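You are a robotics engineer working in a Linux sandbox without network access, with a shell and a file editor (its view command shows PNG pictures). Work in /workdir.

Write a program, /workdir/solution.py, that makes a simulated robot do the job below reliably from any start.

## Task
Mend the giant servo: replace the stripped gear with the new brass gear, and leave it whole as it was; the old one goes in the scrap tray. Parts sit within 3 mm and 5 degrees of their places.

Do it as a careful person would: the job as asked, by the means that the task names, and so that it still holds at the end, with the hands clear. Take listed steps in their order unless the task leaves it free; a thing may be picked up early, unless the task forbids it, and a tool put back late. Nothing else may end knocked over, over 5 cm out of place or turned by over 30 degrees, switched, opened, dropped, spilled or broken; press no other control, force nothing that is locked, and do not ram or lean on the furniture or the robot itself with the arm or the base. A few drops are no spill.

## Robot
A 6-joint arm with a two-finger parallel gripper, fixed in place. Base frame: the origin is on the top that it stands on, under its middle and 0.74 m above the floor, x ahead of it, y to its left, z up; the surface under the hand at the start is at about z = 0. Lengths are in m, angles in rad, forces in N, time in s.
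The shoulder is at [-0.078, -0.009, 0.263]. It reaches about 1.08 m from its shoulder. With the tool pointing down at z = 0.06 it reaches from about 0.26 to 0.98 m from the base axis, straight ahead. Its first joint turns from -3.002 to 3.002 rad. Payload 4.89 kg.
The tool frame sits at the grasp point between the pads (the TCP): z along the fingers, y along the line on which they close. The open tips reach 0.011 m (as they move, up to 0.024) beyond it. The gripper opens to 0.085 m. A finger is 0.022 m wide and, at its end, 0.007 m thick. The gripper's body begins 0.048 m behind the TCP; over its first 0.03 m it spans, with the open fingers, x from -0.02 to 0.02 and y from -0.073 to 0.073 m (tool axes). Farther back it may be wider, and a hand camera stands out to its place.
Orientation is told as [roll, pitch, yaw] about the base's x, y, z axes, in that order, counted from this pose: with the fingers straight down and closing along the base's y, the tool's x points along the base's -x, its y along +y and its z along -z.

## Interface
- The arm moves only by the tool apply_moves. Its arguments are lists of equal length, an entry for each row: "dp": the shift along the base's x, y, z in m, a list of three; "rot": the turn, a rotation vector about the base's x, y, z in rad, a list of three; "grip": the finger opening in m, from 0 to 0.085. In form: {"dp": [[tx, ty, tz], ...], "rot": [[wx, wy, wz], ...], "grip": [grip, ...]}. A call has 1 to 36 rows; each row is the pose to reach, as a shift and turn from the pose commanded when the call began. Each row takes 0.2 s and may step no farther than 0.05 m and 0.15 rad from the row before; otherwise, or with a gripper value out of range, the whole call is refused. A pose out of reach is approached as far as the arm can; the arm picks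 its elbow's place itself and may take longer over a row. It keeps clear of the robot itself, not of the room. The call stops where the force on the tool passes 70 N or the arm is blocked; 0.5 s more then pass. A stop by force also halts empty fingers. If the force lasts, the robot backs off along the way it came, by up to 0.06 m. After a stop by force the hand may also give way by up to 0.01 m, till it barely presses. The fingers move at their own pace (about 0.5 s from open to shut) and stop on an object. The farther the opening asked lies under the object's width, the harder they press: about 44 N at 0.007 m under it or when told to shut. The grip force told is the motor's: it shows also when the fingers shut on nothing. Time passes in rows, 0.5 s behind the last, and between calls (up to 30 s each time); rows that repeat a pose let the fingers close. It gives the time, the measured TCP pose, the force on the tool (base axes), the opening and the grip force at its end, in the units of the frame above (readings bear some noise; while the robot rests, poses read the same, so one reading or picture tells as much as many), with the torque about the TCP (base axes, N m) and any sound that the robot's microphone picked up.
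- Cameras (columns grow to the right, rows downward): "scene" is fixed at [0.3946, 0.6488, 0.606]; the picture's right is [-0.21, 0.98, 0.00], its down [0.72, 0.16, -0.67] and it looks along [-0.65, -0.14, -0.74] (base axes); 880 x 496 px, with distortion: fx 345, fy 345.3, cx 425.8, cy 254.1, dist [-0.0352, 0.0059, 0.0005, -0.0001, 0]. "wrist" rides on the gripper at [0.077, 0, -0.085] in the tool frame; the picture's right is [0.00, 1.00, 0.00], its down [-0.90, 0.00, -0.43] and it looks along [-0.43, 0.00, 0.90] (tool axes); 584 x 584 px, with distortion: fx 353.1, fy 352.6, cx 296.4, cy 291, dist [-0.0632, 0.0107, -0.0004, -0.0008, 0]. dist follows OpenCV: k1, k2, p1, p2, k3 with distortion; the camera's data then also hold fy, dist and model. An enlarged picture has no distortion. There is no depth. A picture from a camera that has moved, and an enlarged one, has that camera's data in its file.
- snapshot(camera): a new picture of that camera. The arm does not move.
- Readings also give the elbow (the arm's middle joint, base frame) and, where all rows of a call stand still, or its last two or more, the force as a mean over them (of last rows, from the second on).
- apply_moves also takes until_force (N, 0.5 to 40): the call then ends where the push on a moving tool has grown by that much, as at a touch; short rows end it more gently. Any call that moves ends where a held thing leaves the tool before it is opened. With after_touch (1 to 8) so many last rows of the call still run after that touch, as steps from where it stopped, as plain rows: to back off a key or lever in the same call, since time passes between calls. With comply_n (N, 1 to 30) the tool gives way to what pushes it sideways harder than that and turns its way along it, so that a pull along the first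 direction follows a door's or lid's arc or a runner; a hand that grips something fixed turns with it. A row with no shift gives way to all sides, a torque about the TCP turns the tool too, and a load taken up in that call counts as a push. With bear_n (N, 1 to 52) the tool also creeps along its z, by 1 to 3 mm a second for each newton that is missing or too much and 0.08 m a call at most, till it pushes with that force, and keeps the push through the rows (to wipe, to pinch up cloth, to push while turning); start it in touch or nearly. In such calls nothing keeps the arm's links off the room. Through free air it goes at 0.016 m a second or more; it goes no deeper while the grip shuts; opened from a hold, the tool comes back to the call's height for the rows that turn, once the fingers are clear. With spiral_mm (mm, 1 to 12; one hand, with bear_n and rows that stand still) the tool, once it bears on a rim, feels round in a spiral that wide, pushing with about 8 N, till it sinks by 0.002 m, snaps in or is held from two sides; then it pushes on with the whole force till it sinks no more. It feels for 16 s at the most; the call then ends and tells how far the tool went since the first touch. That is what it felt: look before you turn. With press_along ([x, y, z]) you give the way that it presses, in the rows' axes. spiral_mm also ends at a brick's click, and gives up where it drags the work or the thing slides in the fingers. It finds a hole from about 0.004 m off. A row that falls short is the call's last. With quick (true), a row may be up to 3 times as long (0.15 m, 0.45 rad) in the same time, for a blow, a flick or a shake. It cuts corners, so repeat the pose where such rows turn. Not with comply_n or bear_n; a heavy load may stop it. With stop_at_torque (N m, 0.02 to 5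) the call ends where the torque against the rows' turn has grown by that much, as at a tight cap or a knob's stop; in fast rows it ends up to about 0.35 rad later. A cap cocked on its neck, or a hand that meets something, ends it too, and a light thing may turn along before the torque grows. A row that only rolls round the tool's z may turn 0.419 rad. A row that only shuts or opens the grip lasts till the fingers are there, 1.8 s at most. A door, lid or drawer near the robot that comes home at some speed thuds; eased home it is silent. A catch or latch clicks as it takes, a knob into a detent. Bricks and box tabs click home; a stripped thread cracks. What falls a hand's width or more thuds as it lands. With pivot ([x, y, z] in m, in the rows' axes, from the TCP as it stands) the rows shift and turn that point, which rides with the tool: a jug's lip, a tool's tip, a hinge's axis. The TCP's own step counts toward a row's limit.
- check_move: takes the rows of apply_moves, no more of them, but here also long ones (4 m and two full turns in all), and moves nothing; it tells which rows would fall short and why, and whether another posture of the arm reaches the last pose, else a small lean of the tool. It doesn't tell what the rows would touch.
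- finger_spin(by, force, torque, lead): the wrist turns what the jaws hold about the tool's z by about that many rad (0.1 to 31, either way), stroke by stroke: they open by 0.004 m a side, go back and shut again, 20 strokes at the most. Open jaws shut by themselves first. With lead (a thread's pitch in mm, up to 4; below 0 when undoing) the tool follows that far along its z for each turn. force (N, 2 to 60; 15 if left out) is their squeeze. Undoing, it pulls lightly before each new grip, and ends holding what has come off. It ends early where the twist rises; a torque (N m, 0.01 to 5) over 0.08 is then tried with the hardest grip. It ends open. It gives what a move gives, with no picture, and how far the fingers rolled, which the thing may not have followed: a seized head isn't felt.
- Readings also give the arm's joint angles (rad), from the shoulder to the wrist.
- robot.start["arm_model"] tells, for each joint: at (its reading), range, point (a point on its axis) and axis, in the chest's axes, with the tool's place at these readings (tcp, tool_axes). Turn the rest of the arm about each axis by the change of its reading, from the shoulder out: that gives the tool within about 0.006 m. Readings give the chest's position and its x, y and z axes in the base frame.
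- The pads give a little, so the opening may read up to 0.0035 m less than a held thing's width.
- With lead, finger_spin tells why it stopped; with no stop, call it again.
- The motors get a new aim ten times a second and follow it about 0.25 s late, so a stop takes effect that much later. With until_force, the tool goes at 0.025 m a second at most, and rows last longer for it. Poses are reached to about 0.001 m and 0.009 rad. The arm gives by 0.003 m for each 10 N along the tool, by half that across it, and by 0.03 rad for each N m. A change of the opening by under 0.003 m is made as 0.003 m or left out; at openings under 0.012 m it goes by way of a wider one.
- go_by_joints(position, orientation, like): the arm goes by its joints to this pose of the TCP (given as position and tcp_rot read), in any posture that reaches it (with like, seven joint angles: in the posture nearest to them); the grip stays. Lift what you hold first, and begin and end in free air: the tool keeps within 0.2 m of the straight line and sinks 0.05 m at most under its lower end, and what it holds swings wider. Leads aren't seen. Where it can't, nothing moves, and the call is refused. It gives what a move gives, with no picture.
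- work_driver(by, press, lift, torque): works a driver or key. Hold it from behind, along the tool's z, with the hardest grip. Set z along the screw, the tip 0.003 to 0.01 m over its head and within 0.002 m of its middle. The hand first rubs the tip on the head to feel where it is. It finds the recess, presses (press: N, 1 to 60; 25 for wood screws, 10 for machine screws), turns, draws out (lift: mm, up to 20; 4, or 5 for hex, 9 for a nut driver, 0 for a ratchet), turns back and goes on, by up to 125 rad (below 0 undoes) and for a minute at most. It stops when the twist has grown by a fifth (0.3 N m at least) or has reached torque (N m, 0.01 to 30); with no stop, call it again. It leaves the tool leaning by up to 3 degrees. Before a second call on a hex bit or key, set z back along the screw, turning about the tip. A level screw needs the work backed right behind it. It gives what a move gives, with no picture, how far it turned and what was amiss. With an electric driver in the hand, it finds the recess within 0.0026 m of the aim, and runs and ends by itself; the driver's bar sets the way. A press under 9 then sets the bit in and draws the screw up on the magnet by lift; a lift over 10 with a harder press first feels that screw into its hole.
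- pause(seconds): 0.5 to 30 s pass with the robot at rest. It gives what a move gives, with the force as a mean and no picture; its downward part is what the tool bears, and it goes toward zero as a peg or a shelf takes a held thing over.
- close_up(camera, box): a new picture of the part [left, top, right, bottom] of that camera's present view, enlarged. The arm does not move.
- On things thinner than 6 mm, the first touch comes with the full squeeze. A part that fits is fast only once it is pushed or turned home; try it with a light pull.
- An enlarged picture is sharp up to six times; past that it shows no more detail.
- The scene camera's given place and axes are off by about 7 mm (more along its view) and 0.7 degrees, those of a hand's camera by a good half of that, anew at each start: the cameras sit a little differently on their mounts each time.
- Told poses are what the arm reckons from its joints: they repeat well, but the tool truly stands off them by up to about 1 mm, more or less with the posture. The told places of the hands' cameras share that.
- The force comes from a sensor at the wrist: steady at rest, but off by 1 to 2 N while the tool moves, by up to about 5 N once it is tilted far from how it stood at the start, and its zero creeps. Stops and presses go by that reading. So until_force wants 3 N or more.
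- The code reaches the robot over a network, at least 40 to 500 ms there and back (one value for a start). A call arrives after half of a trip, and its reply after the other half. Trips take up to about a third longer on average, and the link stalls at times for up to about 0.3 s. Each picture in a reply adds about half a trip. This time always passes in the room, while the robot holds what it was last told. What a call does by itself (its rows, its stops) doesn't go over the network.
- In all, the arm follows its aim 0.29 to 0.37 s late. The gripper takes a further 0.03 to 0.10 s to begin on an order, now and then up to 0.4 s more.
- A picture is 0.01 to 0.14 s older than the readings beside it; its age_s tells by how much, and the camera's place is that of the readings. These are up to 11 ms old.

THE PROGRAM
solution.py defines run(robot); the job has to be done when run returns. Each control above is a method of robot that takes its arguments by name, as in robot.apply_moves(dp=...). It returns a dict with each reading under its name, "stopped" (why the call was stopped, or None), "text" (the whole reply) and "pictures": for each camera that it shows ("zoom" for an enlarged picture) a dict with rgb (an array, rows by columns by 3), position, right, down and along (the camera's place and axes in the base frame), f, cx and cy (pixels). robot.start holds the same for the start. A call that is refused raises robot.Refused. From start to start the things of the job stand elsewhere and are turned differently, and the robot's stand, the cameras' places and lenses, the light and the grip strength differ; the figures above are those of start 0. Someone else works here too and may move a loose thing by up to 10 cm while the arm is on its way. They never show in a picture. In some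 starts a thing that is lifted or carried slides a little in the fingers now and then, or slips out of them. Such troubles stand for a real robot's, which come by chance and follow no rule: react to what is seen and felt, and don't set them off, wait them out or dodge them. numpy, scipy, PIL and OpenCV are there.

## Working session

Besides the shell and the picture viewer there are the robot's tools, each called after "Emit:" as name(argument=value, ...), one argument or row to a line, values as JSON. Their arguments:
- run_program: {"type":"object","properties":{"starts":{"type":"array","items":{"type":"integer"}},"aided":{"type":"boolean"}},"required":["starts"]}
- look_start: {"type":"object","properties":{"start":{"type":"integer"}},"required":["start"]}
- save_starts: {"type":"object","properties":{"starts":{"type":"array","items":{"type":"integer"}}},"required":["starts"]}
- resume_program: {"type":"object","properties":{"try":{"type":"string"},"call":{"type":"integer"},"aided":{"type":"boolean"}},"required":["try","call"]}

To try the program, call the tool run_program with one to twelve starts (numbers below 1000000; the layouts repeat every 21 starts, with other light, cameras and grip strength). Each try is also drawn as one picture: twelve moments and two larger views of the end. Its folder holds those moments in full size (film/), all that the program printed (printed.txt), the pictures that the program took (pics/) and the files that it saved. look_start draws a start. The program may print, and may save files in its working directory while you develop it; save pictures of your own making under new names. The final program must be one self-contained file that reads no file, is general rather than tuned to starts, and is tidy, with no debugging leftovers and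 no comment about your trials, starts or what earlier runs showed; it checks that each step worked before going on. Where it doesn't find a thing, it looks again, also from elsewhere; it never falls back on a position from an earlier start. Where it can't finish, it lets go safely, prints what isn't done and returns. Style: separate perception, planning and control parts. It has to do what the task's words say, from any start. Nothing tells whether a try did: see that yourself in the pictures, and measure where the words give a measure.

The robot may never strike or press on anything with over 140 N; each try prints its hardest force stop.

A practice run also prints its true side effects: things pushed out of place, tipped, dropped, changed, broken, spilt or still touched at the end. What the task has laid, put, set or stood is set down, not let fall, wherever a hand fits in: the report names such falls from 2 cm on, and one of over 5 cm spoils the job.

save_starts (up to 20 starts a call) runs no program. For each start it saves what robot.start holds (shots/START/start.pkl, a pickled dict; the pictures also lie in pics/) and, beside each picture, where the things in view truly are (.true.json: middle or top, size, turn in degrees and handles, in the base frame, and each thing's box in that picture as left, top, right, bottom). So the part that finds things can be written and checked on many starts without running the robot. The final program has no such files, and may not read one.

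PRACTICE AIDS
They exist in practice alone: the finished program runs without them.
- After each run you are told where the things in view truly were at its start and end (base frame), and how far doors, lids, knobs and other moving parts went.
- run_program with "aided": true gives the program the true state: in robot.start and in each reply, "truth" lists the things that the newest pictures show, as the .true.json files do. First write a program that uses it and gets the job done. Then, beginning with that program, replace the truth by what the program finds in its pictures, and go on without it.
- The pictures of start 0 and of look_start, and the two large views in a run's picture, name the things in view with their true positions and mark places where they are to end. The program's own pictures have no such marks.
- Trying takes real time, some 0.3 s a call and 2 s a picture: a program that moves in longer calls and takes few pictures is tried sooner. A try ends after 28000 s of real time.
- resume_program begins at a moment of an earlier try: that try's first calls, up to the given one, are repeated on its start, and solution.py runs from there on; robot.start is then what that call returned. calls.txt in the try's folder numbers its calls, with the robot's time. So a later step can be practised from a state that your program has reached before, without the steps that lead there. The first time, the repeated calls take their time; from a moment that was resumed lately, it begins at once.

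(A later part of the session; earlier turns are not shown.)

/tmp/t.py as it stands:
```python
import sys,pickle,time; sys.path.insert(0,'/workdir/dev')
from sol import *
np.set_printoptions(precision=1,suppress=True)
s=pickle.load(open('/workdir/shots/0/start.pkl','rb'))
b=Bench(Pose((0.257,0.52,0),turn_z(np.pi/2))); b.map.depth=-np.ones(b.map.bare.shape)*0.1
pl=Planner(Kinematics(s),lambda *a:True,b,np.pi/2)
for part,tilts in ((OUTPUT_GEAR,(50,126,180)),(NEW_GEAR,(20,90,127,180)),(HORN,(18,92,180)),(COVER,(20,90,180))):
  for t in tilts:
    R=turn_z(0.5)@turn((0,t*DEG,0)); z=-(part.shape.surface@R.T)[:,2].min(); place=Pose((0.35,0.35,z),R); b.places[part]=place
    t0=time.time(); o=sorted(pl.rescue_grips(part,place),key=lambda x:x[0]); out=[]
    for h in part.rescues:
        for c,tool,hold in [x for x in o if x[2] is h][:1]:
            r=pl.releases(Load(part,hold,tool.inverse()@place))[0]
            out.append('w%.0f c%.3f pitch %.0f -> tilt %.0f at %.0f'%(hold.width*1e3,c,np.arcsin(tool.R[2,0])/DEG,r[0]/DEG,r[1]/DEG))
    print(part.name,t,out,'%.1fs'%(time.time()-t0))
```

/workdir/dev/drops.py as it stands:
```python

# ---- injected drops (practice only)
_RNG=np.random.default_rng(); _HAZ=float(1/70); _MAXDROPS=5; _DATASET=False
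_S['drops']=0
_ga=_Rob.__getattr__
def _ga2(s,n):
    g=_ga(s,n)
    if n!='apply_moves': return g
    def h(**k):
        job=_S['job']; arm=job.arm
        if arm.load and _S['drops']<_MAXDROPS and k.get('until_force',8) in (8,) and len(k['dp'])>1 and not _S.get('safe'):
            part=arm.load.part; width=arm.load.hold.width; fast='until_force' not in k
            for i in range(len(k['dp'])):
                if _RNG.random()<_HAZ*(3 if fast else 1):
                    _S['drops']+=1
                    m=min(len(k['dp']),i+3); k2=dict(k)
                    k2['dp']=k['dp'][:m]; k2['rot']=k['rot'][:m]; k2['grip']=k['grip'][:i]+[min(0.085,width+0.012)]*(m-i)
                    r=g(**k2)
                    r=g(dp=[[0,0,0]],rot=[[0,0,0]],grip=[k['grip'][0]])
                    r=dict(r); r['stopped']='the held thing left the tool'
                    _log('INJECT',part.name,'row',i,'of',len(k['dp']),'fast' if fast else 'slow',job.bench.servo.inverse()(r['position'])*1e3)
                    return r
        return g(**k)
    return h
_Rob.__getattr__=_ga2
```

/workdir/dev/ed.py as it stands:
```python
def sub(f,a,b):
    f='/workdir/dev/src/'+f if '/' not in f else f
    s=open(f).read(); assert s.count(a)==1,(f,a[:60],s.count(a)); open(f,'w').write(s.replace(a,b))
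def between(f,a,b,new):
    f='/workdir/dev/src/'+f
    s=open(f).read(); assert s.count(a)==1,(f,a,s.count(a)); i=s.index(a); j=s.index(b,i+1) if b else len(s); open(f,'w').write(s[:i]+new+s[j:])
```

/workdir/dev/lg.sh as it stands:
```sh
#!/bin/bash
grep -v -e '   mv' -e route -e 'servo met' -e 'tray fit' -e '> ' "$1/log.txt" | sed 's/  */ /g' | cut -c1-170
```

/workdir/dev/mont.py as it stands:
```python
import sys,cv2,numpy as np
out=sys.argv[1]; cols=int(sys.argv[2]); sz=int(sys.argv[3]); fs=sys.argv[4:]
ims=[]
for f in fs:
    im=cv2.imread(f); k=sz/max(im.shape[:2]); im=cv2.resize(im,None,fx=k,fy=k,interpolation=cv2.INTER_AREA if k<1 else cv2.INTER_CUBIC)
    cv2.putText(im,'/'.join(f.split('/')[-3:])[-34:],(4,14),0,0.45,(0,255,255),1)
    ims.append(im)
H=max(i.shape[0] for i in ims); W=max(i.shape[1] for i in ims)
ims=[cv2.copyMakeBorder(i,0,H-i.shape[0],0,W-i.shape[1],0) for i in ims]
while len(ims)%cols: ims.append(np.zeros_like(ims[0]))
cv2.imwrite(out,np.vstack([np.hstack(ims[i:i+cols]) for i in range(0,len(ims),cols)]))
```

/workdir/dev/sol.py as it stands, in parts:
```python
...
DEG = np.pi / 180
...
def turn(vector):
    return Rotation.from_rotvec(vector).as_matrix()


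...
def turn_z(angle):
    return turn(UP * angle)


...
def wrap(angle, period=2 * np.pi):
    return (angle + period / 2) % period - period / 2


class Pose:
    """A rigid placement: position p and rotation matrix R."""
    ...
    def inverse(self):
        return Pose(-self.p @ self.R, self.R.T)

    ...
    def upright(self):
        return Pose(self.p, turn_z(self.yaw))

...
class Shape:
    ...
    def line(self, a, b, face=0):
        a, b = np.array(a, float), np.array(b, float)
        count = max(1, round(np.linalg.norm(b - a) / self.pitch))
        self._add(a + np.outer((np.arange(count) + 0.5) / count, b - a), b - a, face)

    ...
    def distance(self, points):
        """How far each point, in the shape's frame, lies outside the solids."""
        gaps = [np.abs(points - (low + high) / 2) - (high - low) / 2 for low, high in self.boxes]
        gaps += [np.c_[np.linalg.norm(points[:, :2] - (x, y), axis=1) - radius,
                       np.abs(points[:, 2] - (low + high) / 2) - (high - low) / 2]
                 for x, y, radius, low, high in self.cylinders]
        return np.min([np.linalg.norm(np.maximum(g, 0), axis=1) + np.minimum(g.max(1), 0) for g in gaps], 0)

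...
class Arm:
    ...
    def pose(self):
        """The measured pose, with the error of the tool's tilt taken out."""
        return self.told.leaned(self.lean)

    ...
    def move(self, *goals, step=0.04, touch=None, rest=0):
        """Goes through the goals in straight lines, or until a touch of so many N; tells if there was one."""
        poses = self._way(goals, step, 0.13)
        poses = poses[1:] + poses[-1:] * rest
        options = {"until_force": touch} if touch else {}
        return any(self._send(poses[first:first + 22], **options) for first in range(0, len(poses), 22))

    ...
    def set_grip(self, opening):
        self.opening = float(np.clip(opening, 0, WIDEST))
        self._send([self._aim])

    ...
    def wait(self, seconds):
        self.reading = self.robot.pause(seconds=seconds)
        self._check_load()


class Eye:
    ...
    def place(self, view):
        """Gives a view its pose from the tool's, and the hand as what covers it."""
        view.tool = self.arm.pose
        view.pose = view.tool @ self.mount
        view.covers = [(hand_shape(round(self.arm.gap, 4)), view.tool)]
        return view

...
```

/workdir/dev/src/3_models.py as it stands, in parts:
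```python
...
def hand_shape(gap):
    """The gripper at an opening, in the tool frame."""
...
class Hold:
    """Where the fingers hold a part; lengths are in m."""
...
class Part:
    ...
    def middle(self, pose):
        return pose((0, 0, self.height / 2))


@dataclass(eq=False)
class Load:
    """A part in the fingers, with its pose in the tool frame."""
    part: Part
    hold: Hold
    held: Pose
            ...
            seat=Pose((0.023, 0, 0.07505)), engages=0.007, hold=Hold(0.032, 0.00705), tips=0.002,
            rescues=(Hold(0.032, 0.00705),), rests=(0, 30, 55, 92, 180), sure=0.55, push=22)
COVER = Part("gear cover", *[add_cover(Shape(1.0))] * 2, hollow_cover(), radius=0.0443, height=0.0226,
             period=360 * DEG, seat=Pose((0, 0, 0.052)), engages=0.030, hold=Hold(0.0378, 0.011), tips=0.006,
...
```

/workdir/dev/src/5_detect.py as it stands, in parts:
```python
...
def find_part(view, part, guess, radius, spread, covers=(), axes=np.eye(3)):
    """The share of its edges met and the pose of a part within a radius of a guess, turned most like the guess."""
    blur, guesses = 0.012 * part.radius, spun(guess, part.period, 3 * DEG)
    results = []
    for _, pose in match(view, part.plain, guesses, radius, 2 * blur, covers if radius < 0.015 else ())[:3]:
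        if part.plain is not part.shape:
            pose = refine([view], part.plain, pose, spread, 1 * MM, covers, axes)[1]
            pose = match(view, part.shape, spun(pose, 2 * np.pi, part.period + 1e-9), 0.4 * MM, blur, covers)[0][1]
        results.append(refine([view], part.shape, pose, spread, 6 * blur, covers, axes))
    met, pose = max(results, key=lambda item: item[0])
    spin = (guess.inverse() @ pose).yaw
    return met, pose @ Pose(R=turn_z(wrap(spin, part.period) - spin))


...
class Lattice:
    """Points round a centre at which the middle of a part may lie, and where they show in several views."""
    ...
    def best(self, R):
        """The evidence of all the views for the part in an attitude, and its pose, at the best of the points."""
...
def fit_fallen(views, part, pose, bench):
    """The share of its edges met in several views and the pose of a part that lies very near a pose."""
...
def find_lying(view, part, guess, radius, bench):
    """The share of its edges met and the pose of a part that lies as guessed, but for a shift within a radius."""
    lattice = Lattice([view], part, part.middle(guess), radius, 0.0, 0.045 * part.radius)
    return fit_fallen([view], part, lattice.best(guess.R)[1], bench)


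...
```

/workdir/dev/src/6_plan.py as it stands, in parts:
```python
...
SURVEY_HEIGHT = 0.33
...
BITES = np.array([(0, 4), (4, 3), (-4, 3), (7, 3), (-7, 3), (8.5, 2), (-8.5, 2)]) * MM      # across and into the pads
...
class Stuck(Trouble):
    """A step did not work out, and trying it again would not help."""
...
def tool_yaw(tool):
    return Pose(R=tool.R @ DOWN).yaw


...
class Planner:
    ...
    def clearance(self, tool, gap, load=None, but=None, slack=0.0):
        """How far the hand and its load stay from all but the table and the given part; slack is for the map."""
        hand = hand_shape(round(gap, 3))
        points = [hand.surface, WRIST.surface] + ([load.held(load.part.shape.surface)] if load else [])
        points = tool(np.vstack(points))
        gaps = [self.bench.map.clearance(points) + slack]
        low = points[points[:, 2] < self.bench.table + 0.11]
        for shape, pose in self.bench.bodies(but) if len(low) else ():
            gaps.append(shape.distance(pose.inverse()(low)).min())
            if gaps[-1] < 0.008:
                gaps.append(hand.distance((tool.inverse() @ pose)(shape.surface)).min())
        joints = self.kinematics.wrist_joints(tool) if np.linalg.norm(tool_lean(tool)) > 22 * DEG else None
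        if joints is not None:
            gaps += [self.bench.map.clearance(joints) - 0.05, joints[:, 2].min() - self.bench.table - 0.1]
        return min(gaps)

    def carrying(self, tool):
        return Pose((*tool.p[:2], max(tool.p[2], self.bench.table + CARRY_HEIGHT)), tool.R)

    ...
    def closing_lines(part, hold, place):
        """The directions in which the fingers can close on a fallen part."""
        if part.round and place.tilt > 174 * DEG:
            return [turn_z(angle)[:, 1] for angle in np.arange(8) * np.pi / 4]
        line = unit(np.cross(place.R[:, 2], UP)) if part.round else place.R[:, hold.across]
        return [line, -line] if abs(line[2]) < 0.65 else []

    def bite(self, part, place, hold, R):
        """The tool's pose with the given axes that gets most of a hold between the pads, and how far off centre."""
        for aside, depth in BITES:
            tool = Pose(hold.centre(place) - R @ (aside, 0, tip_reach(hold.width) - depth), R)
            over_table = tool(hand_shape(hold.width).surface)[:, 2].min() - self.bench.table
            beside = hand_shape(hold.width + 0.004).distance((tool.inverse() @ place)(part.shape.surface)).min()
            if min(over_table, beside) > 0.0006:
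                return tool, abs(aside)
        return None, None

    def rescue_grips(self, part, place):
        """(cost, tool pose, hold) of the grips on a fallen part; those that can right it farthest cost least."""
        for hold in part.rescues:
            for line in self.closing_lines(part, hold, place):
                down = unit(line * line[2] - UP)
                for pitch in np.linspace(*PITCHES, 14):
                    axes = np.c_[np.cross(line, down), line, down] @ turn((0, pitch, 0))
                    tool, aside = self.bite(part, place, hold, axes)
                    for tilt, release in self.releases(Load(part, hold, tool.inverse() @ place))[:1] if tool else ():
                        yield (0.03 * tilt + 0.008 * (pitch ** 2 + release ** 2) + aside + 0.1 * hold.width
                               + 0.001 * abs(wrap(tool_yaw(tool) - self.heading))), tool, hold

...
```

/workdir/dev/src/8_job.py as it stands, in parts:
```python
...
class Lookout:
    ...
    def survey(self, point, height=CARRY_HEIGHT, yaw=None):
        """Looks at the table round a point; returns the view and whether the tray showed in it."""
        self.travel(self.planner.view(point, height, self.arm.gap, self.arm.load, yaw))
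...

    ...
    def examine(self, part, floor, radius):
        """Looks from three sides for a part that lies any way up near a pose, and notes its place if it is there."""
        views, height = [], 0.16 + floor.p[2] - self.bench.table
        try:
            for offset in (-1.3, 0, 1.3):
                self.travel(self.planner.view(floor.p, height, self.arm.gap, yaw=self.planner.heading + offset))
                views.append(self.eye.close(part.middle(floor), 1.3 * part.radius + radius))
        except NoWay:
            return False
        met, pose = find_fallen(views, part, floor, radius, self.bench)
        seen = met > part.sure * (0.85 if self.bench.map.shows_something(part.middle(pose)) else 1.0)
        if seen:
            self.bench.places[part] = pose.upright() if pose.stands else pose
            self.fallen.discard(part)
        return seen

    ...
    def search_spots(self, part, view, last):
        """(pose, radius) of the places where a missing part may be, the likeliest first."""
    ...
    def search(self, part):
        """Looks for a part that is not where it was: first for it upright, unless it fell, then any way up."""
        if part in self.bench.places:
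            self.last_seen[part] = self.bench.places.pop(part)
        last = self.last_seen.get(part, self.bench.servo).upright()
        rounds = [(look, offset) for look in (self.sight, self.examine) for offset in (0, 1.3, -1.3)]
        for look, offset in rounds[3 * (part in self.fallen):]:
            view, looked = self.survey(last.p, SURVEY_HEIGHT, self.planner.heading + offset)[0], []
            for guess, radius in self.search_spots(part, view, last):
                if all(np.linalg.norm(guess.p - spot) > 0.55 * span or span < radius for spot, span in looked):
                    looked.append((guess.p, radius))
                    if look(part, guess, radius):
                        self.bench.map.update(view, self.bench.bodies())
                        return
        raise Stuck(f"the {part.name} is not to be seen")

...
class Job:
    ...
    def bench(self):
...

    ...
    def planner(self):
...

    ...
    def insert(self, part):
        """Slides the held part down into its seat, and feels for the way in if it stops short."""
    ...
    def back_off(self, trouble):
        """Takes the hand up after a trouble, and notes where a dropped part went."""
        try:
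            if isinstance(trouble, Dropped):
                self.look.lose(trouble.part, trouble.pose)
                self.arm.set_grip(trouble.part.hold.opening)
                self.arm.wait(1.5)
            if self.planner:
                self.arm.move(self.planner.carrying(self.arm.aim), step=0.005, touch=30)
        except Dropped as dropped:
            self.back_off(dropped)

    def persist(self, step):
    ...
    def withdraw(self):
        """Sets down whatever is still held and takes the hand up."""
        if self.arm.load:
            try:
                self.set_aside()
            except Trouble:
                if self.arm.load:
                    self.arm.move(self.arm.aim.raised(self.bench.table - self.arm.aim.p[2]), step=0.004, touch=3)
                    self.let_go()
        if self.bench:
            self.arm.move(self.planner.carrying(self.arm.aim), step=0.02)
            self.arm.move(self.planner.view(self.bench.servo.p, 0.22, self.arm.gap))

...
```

```bash
cd /workdir; dev/lg.sh runs/023_start3 | awk '$1>395 && $1<530' | grep -v 'r 0.045' | cut -c1-150 | sed -n '1,4p;$p'; dev/lg.sh runs/023_start3 | awk '$1>932' | grep -v -e 'met 0\.[012]' -e CHECK -e SHORT | cut -c1-150 | grep -e choose -e INJECT -e 'fallen' | head -24; cd runs/023_start3; python3 /workdir/dev/mont.py /tmp/m.png 4 380 052_rest.jpg 051_wide.jpg 127_fal1.jpg ../023_start10/104_wide.jpg
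```

```text
 395.1 rest 50 brass gear met 0.89 r 0.008 shift [ 0.08 -0.17 -0.28] err [ 0.16 0.11 -0.63] yaw 0.2 tilt 0.1/0 0.6s
 398.9 rest 52 output gear met 0.17 r 0.02 shift [-15.48 -9.98 0.18] err [ 9.02 -15.28 1.17] yaw 1.5 tilt 50.2/50 0.3s
 403.9 rest 54 output gear met 0.23 r 0.03 shift [-0.81 2.59 1.73] err [ 1.04 -0.11 3.48] yaw -3.0 tilt 0.1/50 0.8s
 403.9 rest 55 output gear met 0.11 r 0.008 shift [ 7.8 -4.52 -0.59] err [-76.48 0.4 53.16] yaw -4.1 tilt 0.1/50 0.9s
 518.7 fallen 127 output gear met 0.49 at [107.15 9.29 -0. ] r 0.03 err [-0.38 -0.34 0.79] yaw 0.1 tilt 50.4/50 12.5s
 932.1 fallen 361 output gear met 0.50 at [106.28 8.05 -0. ] r 0.03 err [-0.44 -0.13 0.95] yaw 0.2 tilt 50.3/50 12.8s
1070.3 fallen 439 output gear met 0.49 at [107.25 9.04 -0. ] r 0.03 err [-0.18 0.07 0.83] yaw 0.1 tilt 50.5/50 12.9s
1208.5 fallen 517 output gear met 0.49 at [107.03 9.13 -0. ] r 0.03 err [-0.32 -0.28 0.78] yaw 0.2 tilt 49.8/50 13.1s
1348.2 fallen 595 output gear met 0.49 at [106.98 8.89 -0. ] r 0.03 err [-0.36 -0.12 0.51] yaw 0.3 tilt 51.9/50 12.1s
1485.4 fallen 672 output gear met 0.49 at [106.8 8.91 -0. ] r 0.03 err [-0.36 -0.07 1.08] yaw 0.1 tilt 50.4/50 13.4s
1774.0 fallen 764 output gear met 0.46 at [113.04 13.74 -0. ] r 0.045 err [-0.36 -0.33 1.21] yaw 0.0 tilt 50.1/50 11.9s
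1910.2 fallen 841 output gear met 0.49 at [106.5 8.43 -0. ] r 0.03 err [-0.29 -0.13 0.51] yaw 0.1 tilt 50.4/50 12.3s
2046.3 fallen 918 output gear met 0.49 at [106.28 8.94 -0. ] r 0.03 err [-0.43 -0.38 1. ] yaw -0.0 tilt 50.7/50 13.4s
2064.4 = choose_grip (34, -10, 0.008) 0.2s
2084.3 = choose_spot (array([-150.18, -29.08, 0. ]), 0, 'pitch', 41, 'tilt', 0) 0.0s
2122.6 fallen 926 output gear met 0.51 at [-148.46 -27.93 0. ] r 0.03 err [ 0.52 -0.12 0.5 ] yaw 0.4 tilt 0.7/0 13.5s
2140.8 = choose_grip (172, 0, 0.0254) 0.1s
2171.3 INJECT output gear row 4 of 22 fast [-119.24 -24.4 134.7 ]
2285.8 fallen 942 output gear met 0.46 at [-98.36 96.1 -0. ] r 0.03 err [-0.18 -0.31 -0.1 ] yaw 2.8 tilt 127.0/126 13.7s
2304.2 = choose_grip (77, -3, 0.0254) 0.1s
2323.9 = choose_spot (array([-150.18, -29.08, 0. ]), 0, 'pitch', -4, 'tilt', 126) 0.0s
2362.8 fallen 950 output gear met 0.39 at [-148.57 -32.28 0. ] r 0.03 err [0.78 0.26 0.6 ] yaw 1.5 tilt 119.2/125 13.6s
2381.3 = choose_grip (17, 39, 0.0254) 0.1s
2401.1 = choose_spot (array([-149.57, 70.92, 0. ]), 0, 'pitch', -29, 'tilt', 52) 0.0s
2405.8 INJECT output gear row 4 of 13 fast [-127.47 21.05 135. ]
2426.7 fallen 957 output gear met 0.41 at [-191.69 45.35 0. ] r 0.03 err [0.28 0.24 0.06] yaw -0.8 tilt 125.9/126 14.0s
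2445.7 = choose_grip (-35, 39, 0.0254) 0.1s
2465.8 = choose_spot (array([ 78.96, -170.49, 0. ]), 0, 'pitch', -35, 'tilt', 52) 0.1s
2469.9 INJECT output gear row 1 of 15 fast [-156.19 17.03 135. ]
```

View /tmp/m.png

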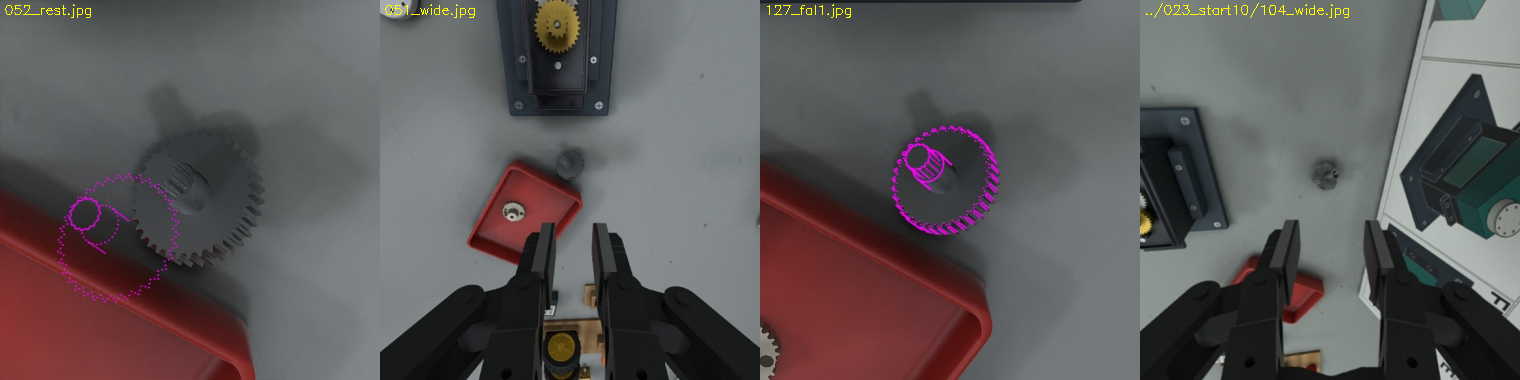

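```bash
cd /workdir/dev; cat > /tmp/e.py <<'EOF'
import sys; sys.path.insert(0,'/workdir/dev')
from ed import *
M='3_models.py'; P='6_plan.py'; J='8_job.py'; D='5_detect.py'
sub(D,'''    lattice = Lattice([view], part, part.middle(guess), radius, 0.0, 0.045 * part.radius)
    return fit_fallen([view], part, lattice.best(guess.R)[1], bench)
''','''    lattices = [Lattice([view], part, part.middle(guess), span, 0.0, 0.045 * part.radius) for span in (0.003, radius)]
    return max((fit_fallen([view], part, lattice.best(guess.R)[1], bench) for lattice in lattices),
               key=lambda fit: fit[0])
''')
sub(D,'''    spin = (guess.inverse() @ pose).yaw
    return met, pose @ Pose(R=turn_z(wrap(spin, part.period) - spin))
''','''    return met, part.turned_like(pose, guess)
''')
sub(M,'''        return pose((0, 0, self.height / 2))

''','''        return pose((0, 0, self.height / 2))

    def turned_like(self, pose, other):
        """Of the poses that look the same, the one whose turn about the axis is nearest to another's."""
        spin = (other.inverse() @ pose).yaw
        return pose @ Pose(R=turn_z(wrap(spin, self.period) - spin))

''')
sub(J,"self.bench.places[part] = pose.upright() if pose.stands else pose","self.bench.places[part] = part.turned_like(pose.upright(), self.bench.seats[part]) if pose.stands else pose")
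sub(M,"rescues=(Hold(0.032, 0.00705),),","rescues=(Hold(0.032, 0.00705), Hold(0.032, 0.0055)),")
sub(M," rests=(0, 30, 55, 92, 180), sure=0.55, push=22)"," rests=(0, 30, 55, 92, 180), sure=0.55,\n            push=22)")
between(P,'''        if part.round and place.tilt > 174''','''    def bite(self''','''        level = turn_z(np.arctan2(*place.R[1::-1, 2]))[:, 1]
        lines = turn(np.outer(np.arange(24) * 15 * DEG, place.R[:, 2])) @ level
        lines = lines if part.round else np.outer((1, -1), place.R[:, hold.across])
        return lines[np.abs(lines[:, 2]) < 0.6]

''')
sub(P,'''        for aside, depth in BITES:
''','''        skin = place(part.shape.surface)
        floor = min(self.bench.table, skin[:, 2].min())
        for aside, depth in BITES:
''')
sub(P,"[:, 2].min() - self.bench.table\n            beside = hand_shape(hold.width + 0.004).distance((tool.inverse() @ place)(part.shape.surface)).min()\n            if min(over_table, beside) > 0.0006:",
      "[:, 2].min() - floor\n            if over_table > 0.0006 and hand_shape(hold.width + 0.004).distance(tool.inverse()(skin)).min() > 0.0006:")
sub(P,'''                               + 0.001 * abs(wrap(tool_yaw(tool) - self.heading))), tool, hold''','''                               + 0.02 * abs(line[2]) + 0.001 * abs(wrap(tool_yaw(tool) - self.heading))), tool, hold''')
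sub(J,'''        if part in self.bench.places:
            self.last_seen[part] = self.bench.places.pop(part)
        last = self.last_seen.get(part, self.bench.servo).upright()
        rounds = [(look, offset) for look in (self.sight, self.examine) for offset in (0, 1.3, -1.3)]
        for look, offset in rounds[3 * (part in self.fallen):]:
            view, looked = self.survey(last.p, SURVEY_HEIGHT, self.planner.heading + offset)[0], []
            for guess, radius in self.search_spots(part, view, last):
''','''        if part in self.bench.places:
            self.last_seen[part] = self.bench.places.pop(part)
        last = self.last_seen.get(part, self.bench.servo)
        rounds = [(look, offset) for look in (self.sight, self.examine) for offset in (0, 1.3, -1.3)]
        for look, offset in rounds[3 * (part in self.fallen or not last.stands):]:
            view, looked = self.survey(last.p, SURVEY_HEIGHT, self.planner.heading + offset)[0], []
            for guess, radius in self.search_spots(part, view, last.upright()):
''')
sub(J,'''                self.arm.set_grip(trouble.part.hold.opening)
                self.arm.wait(1.5)
            if self.planner:
                self.arm.move(self.planner.carrying(self.arm.aim), step=0.005, touch=30)
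        except Dropped as dropped:
            self.back_off(dropped)
''','''                self.arm.set_grip(max(trouble.part.hold.opening, self.arm.gap + 0.008))
                self.arm.wait(1.5)
            if self.planner:
                self.rise()
        except Dropped as dropped:
            self.back_off(dropped)

    def rise(self):
        if self.arm.move(self.planner.carrying(self.arm.aim), step=0.005, touch=30):
            raise Stuck("the hand is caught")
''')
sub(J,"            self.arm.move(self.planner.carrying(self.arm.aim), step=0.02)\n","            self.rise()\n")
sub('/workdir/dev/drops.py',"and not _S.get('safe'):","and 'bear_n' not in k:")
EOF
python3 /tmp/e.py; ./build.sh harness.py drops.py; python3 /tmp/t.py
```

```text
output gear 50 ['w25 c0.007 pitch 25 -> tilt 0 at -25', 'w8 c0.007 pitch 46 -> tilt 0 at -4'] 0.3s
output gear 126 ['w25 c0.038 pitch 39 -> tilt 52 at -35', 'w11 c0.072 pitch -3 -> tilt 126 at -3'] 0.3s
output gear 180 ['w25 c0.072 pitch 25 -> tilt 126 at -29', 'w11 c0.073 pitch -3 -> tilt 126 at 51'] 0.7s
brass gear 20 ['w22 c0.019 pitch -3 -> tilt 30 at 7', 'w10 c0.003 pitch 18 -> tilt 0 at -2'] 0.3s
brass gear 90 ['w22 c0.025 pitch 46 -> tilt 30 at -14', 'w10 c0.029 pitch 25 -> tilt 30 at -35'] 0.1s
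brass gear 127 ['w22 c0.040 pitch 32 -> tilt 58 at -37'] 0.1s
brass gear 180 ['w22 c0.072 pitch 25 -> tilt 127 at -28'] 0.2s
horn disc 18 ['w32 c0.005 pitch 11 -> tilt 0 at -7', 'w32 c0.009 pitch 18 -> tilt 0 at 0'] 0.2s
horn disc 92 ['w32 c0.025 pitch 32 -> tilt 30 at -30', 'w32 c0.025 pitch 32 -> tilt 30 at -30'] 0.1s
horn disc 180 ['w32 c0.070 pitch 53 -> tilt 92 at -35', 'w32 c0.068 pitch -38 -> tilt 92 at 50'] 0.3s
gear cover 20 ['w38 c0.005 pitch 11 -> tilt 0 at -9', 'w80 c0.015 pitch -3 -> tilt 0 at -3'] 0.0s
gear cover 90 ['w38 c0.015 pitch 53 -> tilt 0 at -37'] 0.0s
gear cover 180 ['w38 c0.062 pitch -38 -> tilt 91 at 51', 'w80 c0.066 pitch -38 -> tilt 91 at 51'] 0.0s
```

Emit:
run_program(
  starts=[3,4,10,12,13,14,15,16],
  aided=true,
)

```text
start 3: the program ran to its end; ended at 381 s after 225 calls; force stops 0; side effects: none; picture: runs/024_start3/film.png
truly, at the start (base frame, m): new brass gear middle [0.702, -0.487, -0.054], turned 63.0 degrees; gear cover middle [0.693, -0.57, 0.003], turned -90.0 degrees; horn disc middle [0.693, -0.593, 0.021], turned -90.0 degrees; scrap tray top [0.654, -0.735, -0.056], turned -122.0 degrees
truly, at the end (base frame, m): gear cover middle [0.693, -0.57, 0.003], turned -90.0 degrees; horn disc middle [0.693, -0.593, 0.021], turned -90.0 degrees; stripped gear middle [0.644, -0.728, -0.05], turned -61.0 degrees; scrap tray top [0.654, -0.735, -0.056], turned -122.0 degrees; scrap tray middle [0.654, -0.735, -0.049], turned -122.0 degrees; servo leaflet middle [1.001, -0.541, 0.073], turned -85.0 degrees; rover aerial middle [0.745, -0.877, -0.016], turned -90.0 degrees; aerial block middle [0.745, -0.877, -0.053], turned -90.0 degrees; rover receiver middle [0.673, -0.883, -0.052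], turned -100.0 degrees; rover wheel middle [0.69, -0.955, -0.028], turned 113.0 degrees
The servo is mended and the stripped gear is in the scrap tray.
t 380.9 pics 54 cpu 34

start 4: the program ran to its end; ended at 633 s after 379 calls; force stops 0; side effects: none; picture: runs/024_start4/film.png
truly, at the start (base frame, m): new brass gear middle [0.593, -0.641, -0.054], turned -7.0 degrees; gear cover middle [0.693, -0.57, 0.003], turned -90.0 degrees; horn disc middle [0.693, -0.593, 0.021], turned -90.0 degrees; scrap tray top [0.704, -0.753, -0.056], turned -71.0 degrees
truly, at the end (base frame, m): gear cover middle [0.693, -0.57, 0.003], turned -90.0 degrees; horn disc middle [0.693, -0.593, 0.021], turned -92.0 degrees; stripped gear middle [0.679, -0.733, -0.05], turned -58.0 degrees; scrap tray top [0.701, -0.753, -0.056], turned -70.0 degrees; scrap tray middle [0.701, -0.753, -0.049], turned -70.0 degrees; servo leaflet middle [0.998, -0.671, 0.073], turned -86.0 degrees; rover aerial middle [0.745, -0.877, -0.016], turned -90.0 degrees; aerial block middle [0.745, -0.877, -0.053], turned -90.0 degrees; rover receiver middle [0.673, -0.883, -0.052], turned -100.0 degrees; rover wheel middle [0.69, -0.955, -0.028], turned 113.0 degrees
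Trying again, since the horn disc slipped out of the fingers.
Trying again, since the horn disc slipped out of the fingers.
Trying again, since the brass gear slipped out of the fingers.
Trying again, since the brass gear slipped out of the fingers.
Trying again, since the brass gear slipped out of the fingers.
The servo is mended and the stripped gear is in the scrap tray.
t 633.1 pics 91 cpu 121

start 10: the program ran to its end; ended at 1571 s after 631 calls; force stops 0; side effects: none; picture: runs/024_start10/film.png
truly, at the start (base frame, m): new brass gear middle [0.749, -0.604, -0.054], turned -45.0 degrees; gear cover middle [0.693, -0.57, 0.003], turned -90.0 degrees; horn disc middle [0.693, -0.593, 0.021], turned -90.0 degrees; scrap tray top [0.771, -0.74, -0.056], turned -36.0 degrees
truly, at the end (base frame, m): new brass gear middle [0.749, -0.604, -0.054], turned -45.0 degrees; output gear middle [0.886, -0.454, -0.047], turned -141.0 degrees; gear cover middle [0.582, -0.45, -0.049], turned -90.0 degrees; horn disc middle [0.583, -0.55, -0.054], turned -90.0 degrees; stripped gear middle [0.693, -0.575, 0.003], turned -90.0 degrees; scrap tray top [0.771, -0.74, -0.056], turned -36.0 degrees; scrap tray middle [0.771, -0.74, -0.049], turned -36.0 degrees; servo leaflet middle [0.999, -0.577, 0.073], turned -94.0 degrees; rover aerial middle [0.745, -0.877, -0.016], turned -90.0 degrees; aerial block middle [0.745, -0.877, -0.053], turned -90.0 degrees; rover receiver middle [0.673, -0.883, -0.052], turned -100.0 degrees; rover wheel middle [0.69, -0.955, -0.028], turned 113.0 degrees
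Trying again, since the output gear slipped out of the fingers.
Stopped, since the output gear is not to be seen. Not done: take out the output gear; put the stripped gear in the scrap tray; fit the brass gear; put back the output gear; put back the gear cover; put back the horn disc; see that the stripped gear is still in the tray.
t 1570.8 pics 179 cpu 700

start 12: the program ran to its end; ended at 616 s after 370 calls; force stops 0; side effects: none; picture: runs/024_start12/film.png
truly, at the start (base frame, m): new brass gear middle [0.558, -0.696, -0.054], turned 59.0 degrees; gear cover middle [0.693, -0.57, 0.003], turned -90.0 degrees; horn disc middle [0.693, -0.593, 0.021], turned -90.0 degrees; scrap tray top [0.753, -0.691, -0.056], turned -19.0 degrees
truly, at the end (base frame, m): gear cover middle [0.693, -0.57, 0.003], turned -90.0 degrees; horn disc middle [0.693, -0.593, 0.021], turned -91.0 degrees; stripped gear middle [0.742, -0.674, -0.05], turned -88.0 degrees; scrap tray top [0.753, -0.691, -0.056], turned -19.0 degrees; scrap tray middle [0.753, -0.691, -0.049], turned -19.0 degrees; servo leaflet middle [0.999, -0.561, 0.073], turned -81.0 degrees; rover aerial middle [0.745, -0.877, -0.016], turned -90.0 degrees; aerial block middle [0.745, -0.877, -0.053], turned -90.0 degrees; rover receiver middle [0.673, -0.883, -0.052], turned -100.0 degrees; rover wheel middle [0.69, -0.955, -0.028], turned 113.0 degrees
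Trying again, since the brass gear slipped out of the fingers.
Trying again, since the gear cover slipped out of the fingers.
Trying again, since the gear cover slipped out of the fingers.
Trying again, since the gear cover slipped out of the fingers.
Trying again, since the gear cover slipped out of the fingers.
The servo is mended and the stripped gear is in the scrap tray.
t 615.5 pics 88 cpu 147

start 13: the program ran to its end; ended at 719 s after 381 calls; force stops 0; side effects: servo gear worn was dropped, not set down; picture: runs/024_start13/film.png
truly, at the start (base frame, m): new brass gear middle [0.156, 0.663, 0.006], turned -54.0 degrees; gear cover middle [0.257, 0.52, 0.063], turned 90.0 degrees; horn disc middle [0.257, 0.543, 0.081], turned 90.0 degrees; scrap tray top [0.33, 0.699, 0.004], turned 156.0 degrees; scrap tray middle [0.33, 0.699, 0.011], turned 156.0 degrees
truly, at the end (base frame, m): gear cover middle [0.257, 0.52, 0.063], turned 90.0 degrees; horn disc middle [0.257, 0.543, 0.081], turned 92.0 degrees; stripped gear middle [0.33, 0.698, 0.01], turned 120.0 degrees; scrap tray top [0.33, 0.699, 0.004], turned 156.0 degrees; scrap tray middle [0.33, 0.699, 0.011], turned 156.0 degrees; servo leaflet middle [-0.009, 0.438, 0.133], turned 99.0 degrees; rover aerial middle [0.205, 0.827, 0.044], turned 90.0 degrees; aerial block middle [0.205, 0.827, 0.007], turned 90.0 degrees; rover receiver middle [0.277, 0.833, 0.008], turned 80.0 degrees; rover wheel middle [0.26, 0.905, 0.032], turned -67.0 degrees
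Trying again, since the horn disc slipped out of the fingers.
Trying again, since the gear cover slipped out of the fingers.
Trying again, since the stripped gear slipped out of the fingers.
Trying again, since the stripped gear slipped out of the fingers.
Trying again, since the stripped gear slipped out of the fingers.
The servo is mended and the stripped gear is in the scrap tray.
t 718.4 pics 96 cpu 160

start 14: the program ran to its end; ended at 751 s after 470 calls; force stops 0; side effects: servo gear worn was dropped, not set down; picture: runs/024_start14/film.png
truly, at the start (base frame, m): new brass gear middle [0.501, -0.804, -0.054], turned -103.0 degrees; gear cover middle [0.543, -0.62, 0.003], turned -90.0 degrees; horn disc middle [0.543, -0.643, 0.021], turned -90.0 degrees; scrap tray top [0.648, -0.691, -0.056], turned 31.0 degrees
truly, at the end (base frame, m): gear cover middle [0.543, -0.62, 0.003], turned -90.0 degrees; horn disc middle [0.543, -0.643, 0.021], turned -90.0 degrees; stripped gear middle [0.649, -0.692, -0.05], turned -90.0 degrees; scrap tray top [0.648, -0.691, -0.056], turned 31.0 degrees; scrap tray middle [0.648, -0.691, -0.049], turned 31.0 degrees; servo leaflet middle [0.852, -0.634, 0.073], turned -97.0 degrees; rover aerial middle [0.595, -0.927, -0.016], turned -90.0 degrees; aerial block middle [0.595, -0.927, -0.053], turned -90.0 degrees; rover receiver middle [0.523, -0.933, -0.052], turned -100.0 degrees; rover wheel middle [0.54, -1.005, -0.028], turned 113.0 degrees
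Trying again, since the horn disc slipped out of the fingers.
Trying again, since the gear cover slipped out of the fingers.
Trying again, since the output gear slipped out of the fingers.
Trying again, since the stripped gear slipped out of the fingers.
Trying again, since the brass gear slipped out of the fingers.
The servo is mended and the stripped gear is in the scrap tray.
t 750.5 pics 128 cpu 202

start 15: the program ran to its end; ended at 768 s after 438 calls; force stops 0; side effects: none; picture: runs/024_start15/film.png
truly, at the start (base frame, m): new brass gear middle [0.189, 0.637, 0.006], turned -139.0 degrees; gear cover middle [0.257, 0.52, 0.063], turned 90.0 degrees; horn disc middle [0.257, 0.543, 0.081], turned 90.0 degrees; scrap tray top [0.306, 0.71, 0.004], turned -39.0 degrees; servo leaflet middle [-0.051, 0.608, 0.133], turned 84.0 degrees
truly, at the end (base frame, m): gear cover middle [0.257, 0.52, 0.063], turned 90.0 degrees; horn disc middle [0.258, 0.543, 0.081], turned 90.0 degrees; stripped gear middle [0.307, 0.709, 0.01], turned -45.0 degrees; scrap tray top [0.306, 0.71, 0.004], turned -39.0 degrees; scrap tray middle [0.306, 0.71, 0.011], turned -39.0 degrees; servo leaflet middle [-0.051, 0.608, 0.133], turned 84.0 degrees; rover aerial middle [0.205, 0.827, 0.044], turned 90.0 degrees; aerial block middle [0.205, 0.827, 0.007], turned 90.0 degrees; rover receiver middle [0.277, 0.833, 0.008], turned 80.0 degrees; rover wheel middle [0.26, 0.905, 0.032], turned -67.0 degrees
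Trying again, since the horn disc slipped out of the fingers.
Trying again, since the output gear slipped out of the fingers.
Trying again, since the stripped gear slipped out of the fingers.
Trying again, since the stripped gear slipped out of the fingers.
Trying again, since the stripped gear slipped out of the fingers.
The servo is mended and the stripped gear is in the scrap tray.
t 767.9 pics 107 cpu 215

start 16: the program ran to its end; ended at 1615 s after 1141 calls; force stops 0; side effects: none; picture: runs/024_start16/film.png
truly, at the start (base frame, m): new brass gear middle [0.251, -0.659, 0.006], turned 88.0 degrees; gear cover middle [0.257, -0.479, 0.063], turned -45.0 degrees; horn disc middle [0.273, -0.495, 0.081], turned -45.0 degrees; scrap tray top [0.391, -0.573, 0.004], turned -142.0 degrees
truly, at the end (base frame, m): new brass gear middle [0.26, -0.482, 0.063], turned 84.0 degrees; output gear middle [0.015, -0.377, 0.011], turned -25.0 degrees; gear cover middle [0.352, -0.383, 0.011], turned -35.0 degrees; horn disc middle [0.233, -0.368, 0.006], turned 149.0 degrees; stripped gear middle [0.392, -0.573, 0.01], turned -48.0 degrees; scrap tray top [0.394, -0.573, 0.004], turned -142.0 degrees; scrap tray middle [0.394, -0.573, 0.011], turned -142.0 degrees; servo leaflet middle [0.423, -0.225, 0.133], turned -35.0 degrees; rover aerial middle [0.51, -0.659, 0.044], turned -45.0 degrees; aerial block middle [0.51, -0.659, 0.007], turned -45.0 degrees; rover receiver middle [0.464, -0.714, 0.008], turned -55.0 degrees; rover wheel middle [0.527, -0.753, 0.032], turned 158.0 degrees
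Trying again, since the horn disc slipped out of the fingers.
Trying again, since the output gear slipped out of the fingers.
Trying again, since the output gear slipped out of the fingers.
Trying again, since the output gear slipped out of the fingers.
Trying again, since the output gear slipped out of the fingers.
Trying again, since the output gear slipped out of the fingers.
Stopped, since the output gear is not to be seen. Not done: put back the output gear; put back the gear cover; put back the horn disc; see that the stripped gear is still in the tray.
t 1614.9 pics 203 cpu 695
```

```bash
cd /workdir; ls; ls dev dev/src; wc -l dev/src/*; ls runs | tail -20
```

```text
dev
pics
runs
shots
solution.py
start0
dev:
build.sh
cal.pkl
cal2.pkl
drops.py
e1.py
e2.py
e3.py
e4.py
e5.py
ed.py
f1.py
f2.py
f3.py
f4.py
g1.py
g2.py
g3.py
g4.py
g5.py
g6.py
g7.py
harness.py
lg.sh
lib0.py
mont.py
probe.py
sm.sh
sm2.sh
sol.py
src
src_v1
src_v2
t1.py
t10.py
t11.py
t12.py
t2.py
t3.py
t4.py
t5.py
t6.py
t7.py
t8.py
t9.py
toss.py
util.py
vis.py

dev/src:
1_geo.py
2_shape.py
3_models.py
4_view.py
5_detect.py
6_plan.py
7_control.py
8_job.py
   91 dev/src/1_geo.py
  122 dev/src/2_shape.py
  213 dev/src/3_models.py
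  156 dev/src/4_view.py
  342 dev/src/5_detect.py
  320 dev/src/6_plan.py
  151 dev/src/7_control.py
  480 dev/src/8_job.py
 1875 total
022_start5
022_start6
022_start8
022_start9
023_start0
023_start10
023_start11
023_start2
023_start3
023_start4
023_start6
023_start7
024_start10
024_start12
024_start13
024_start14
024_start15
024_start16
024_start3
024_start4
```

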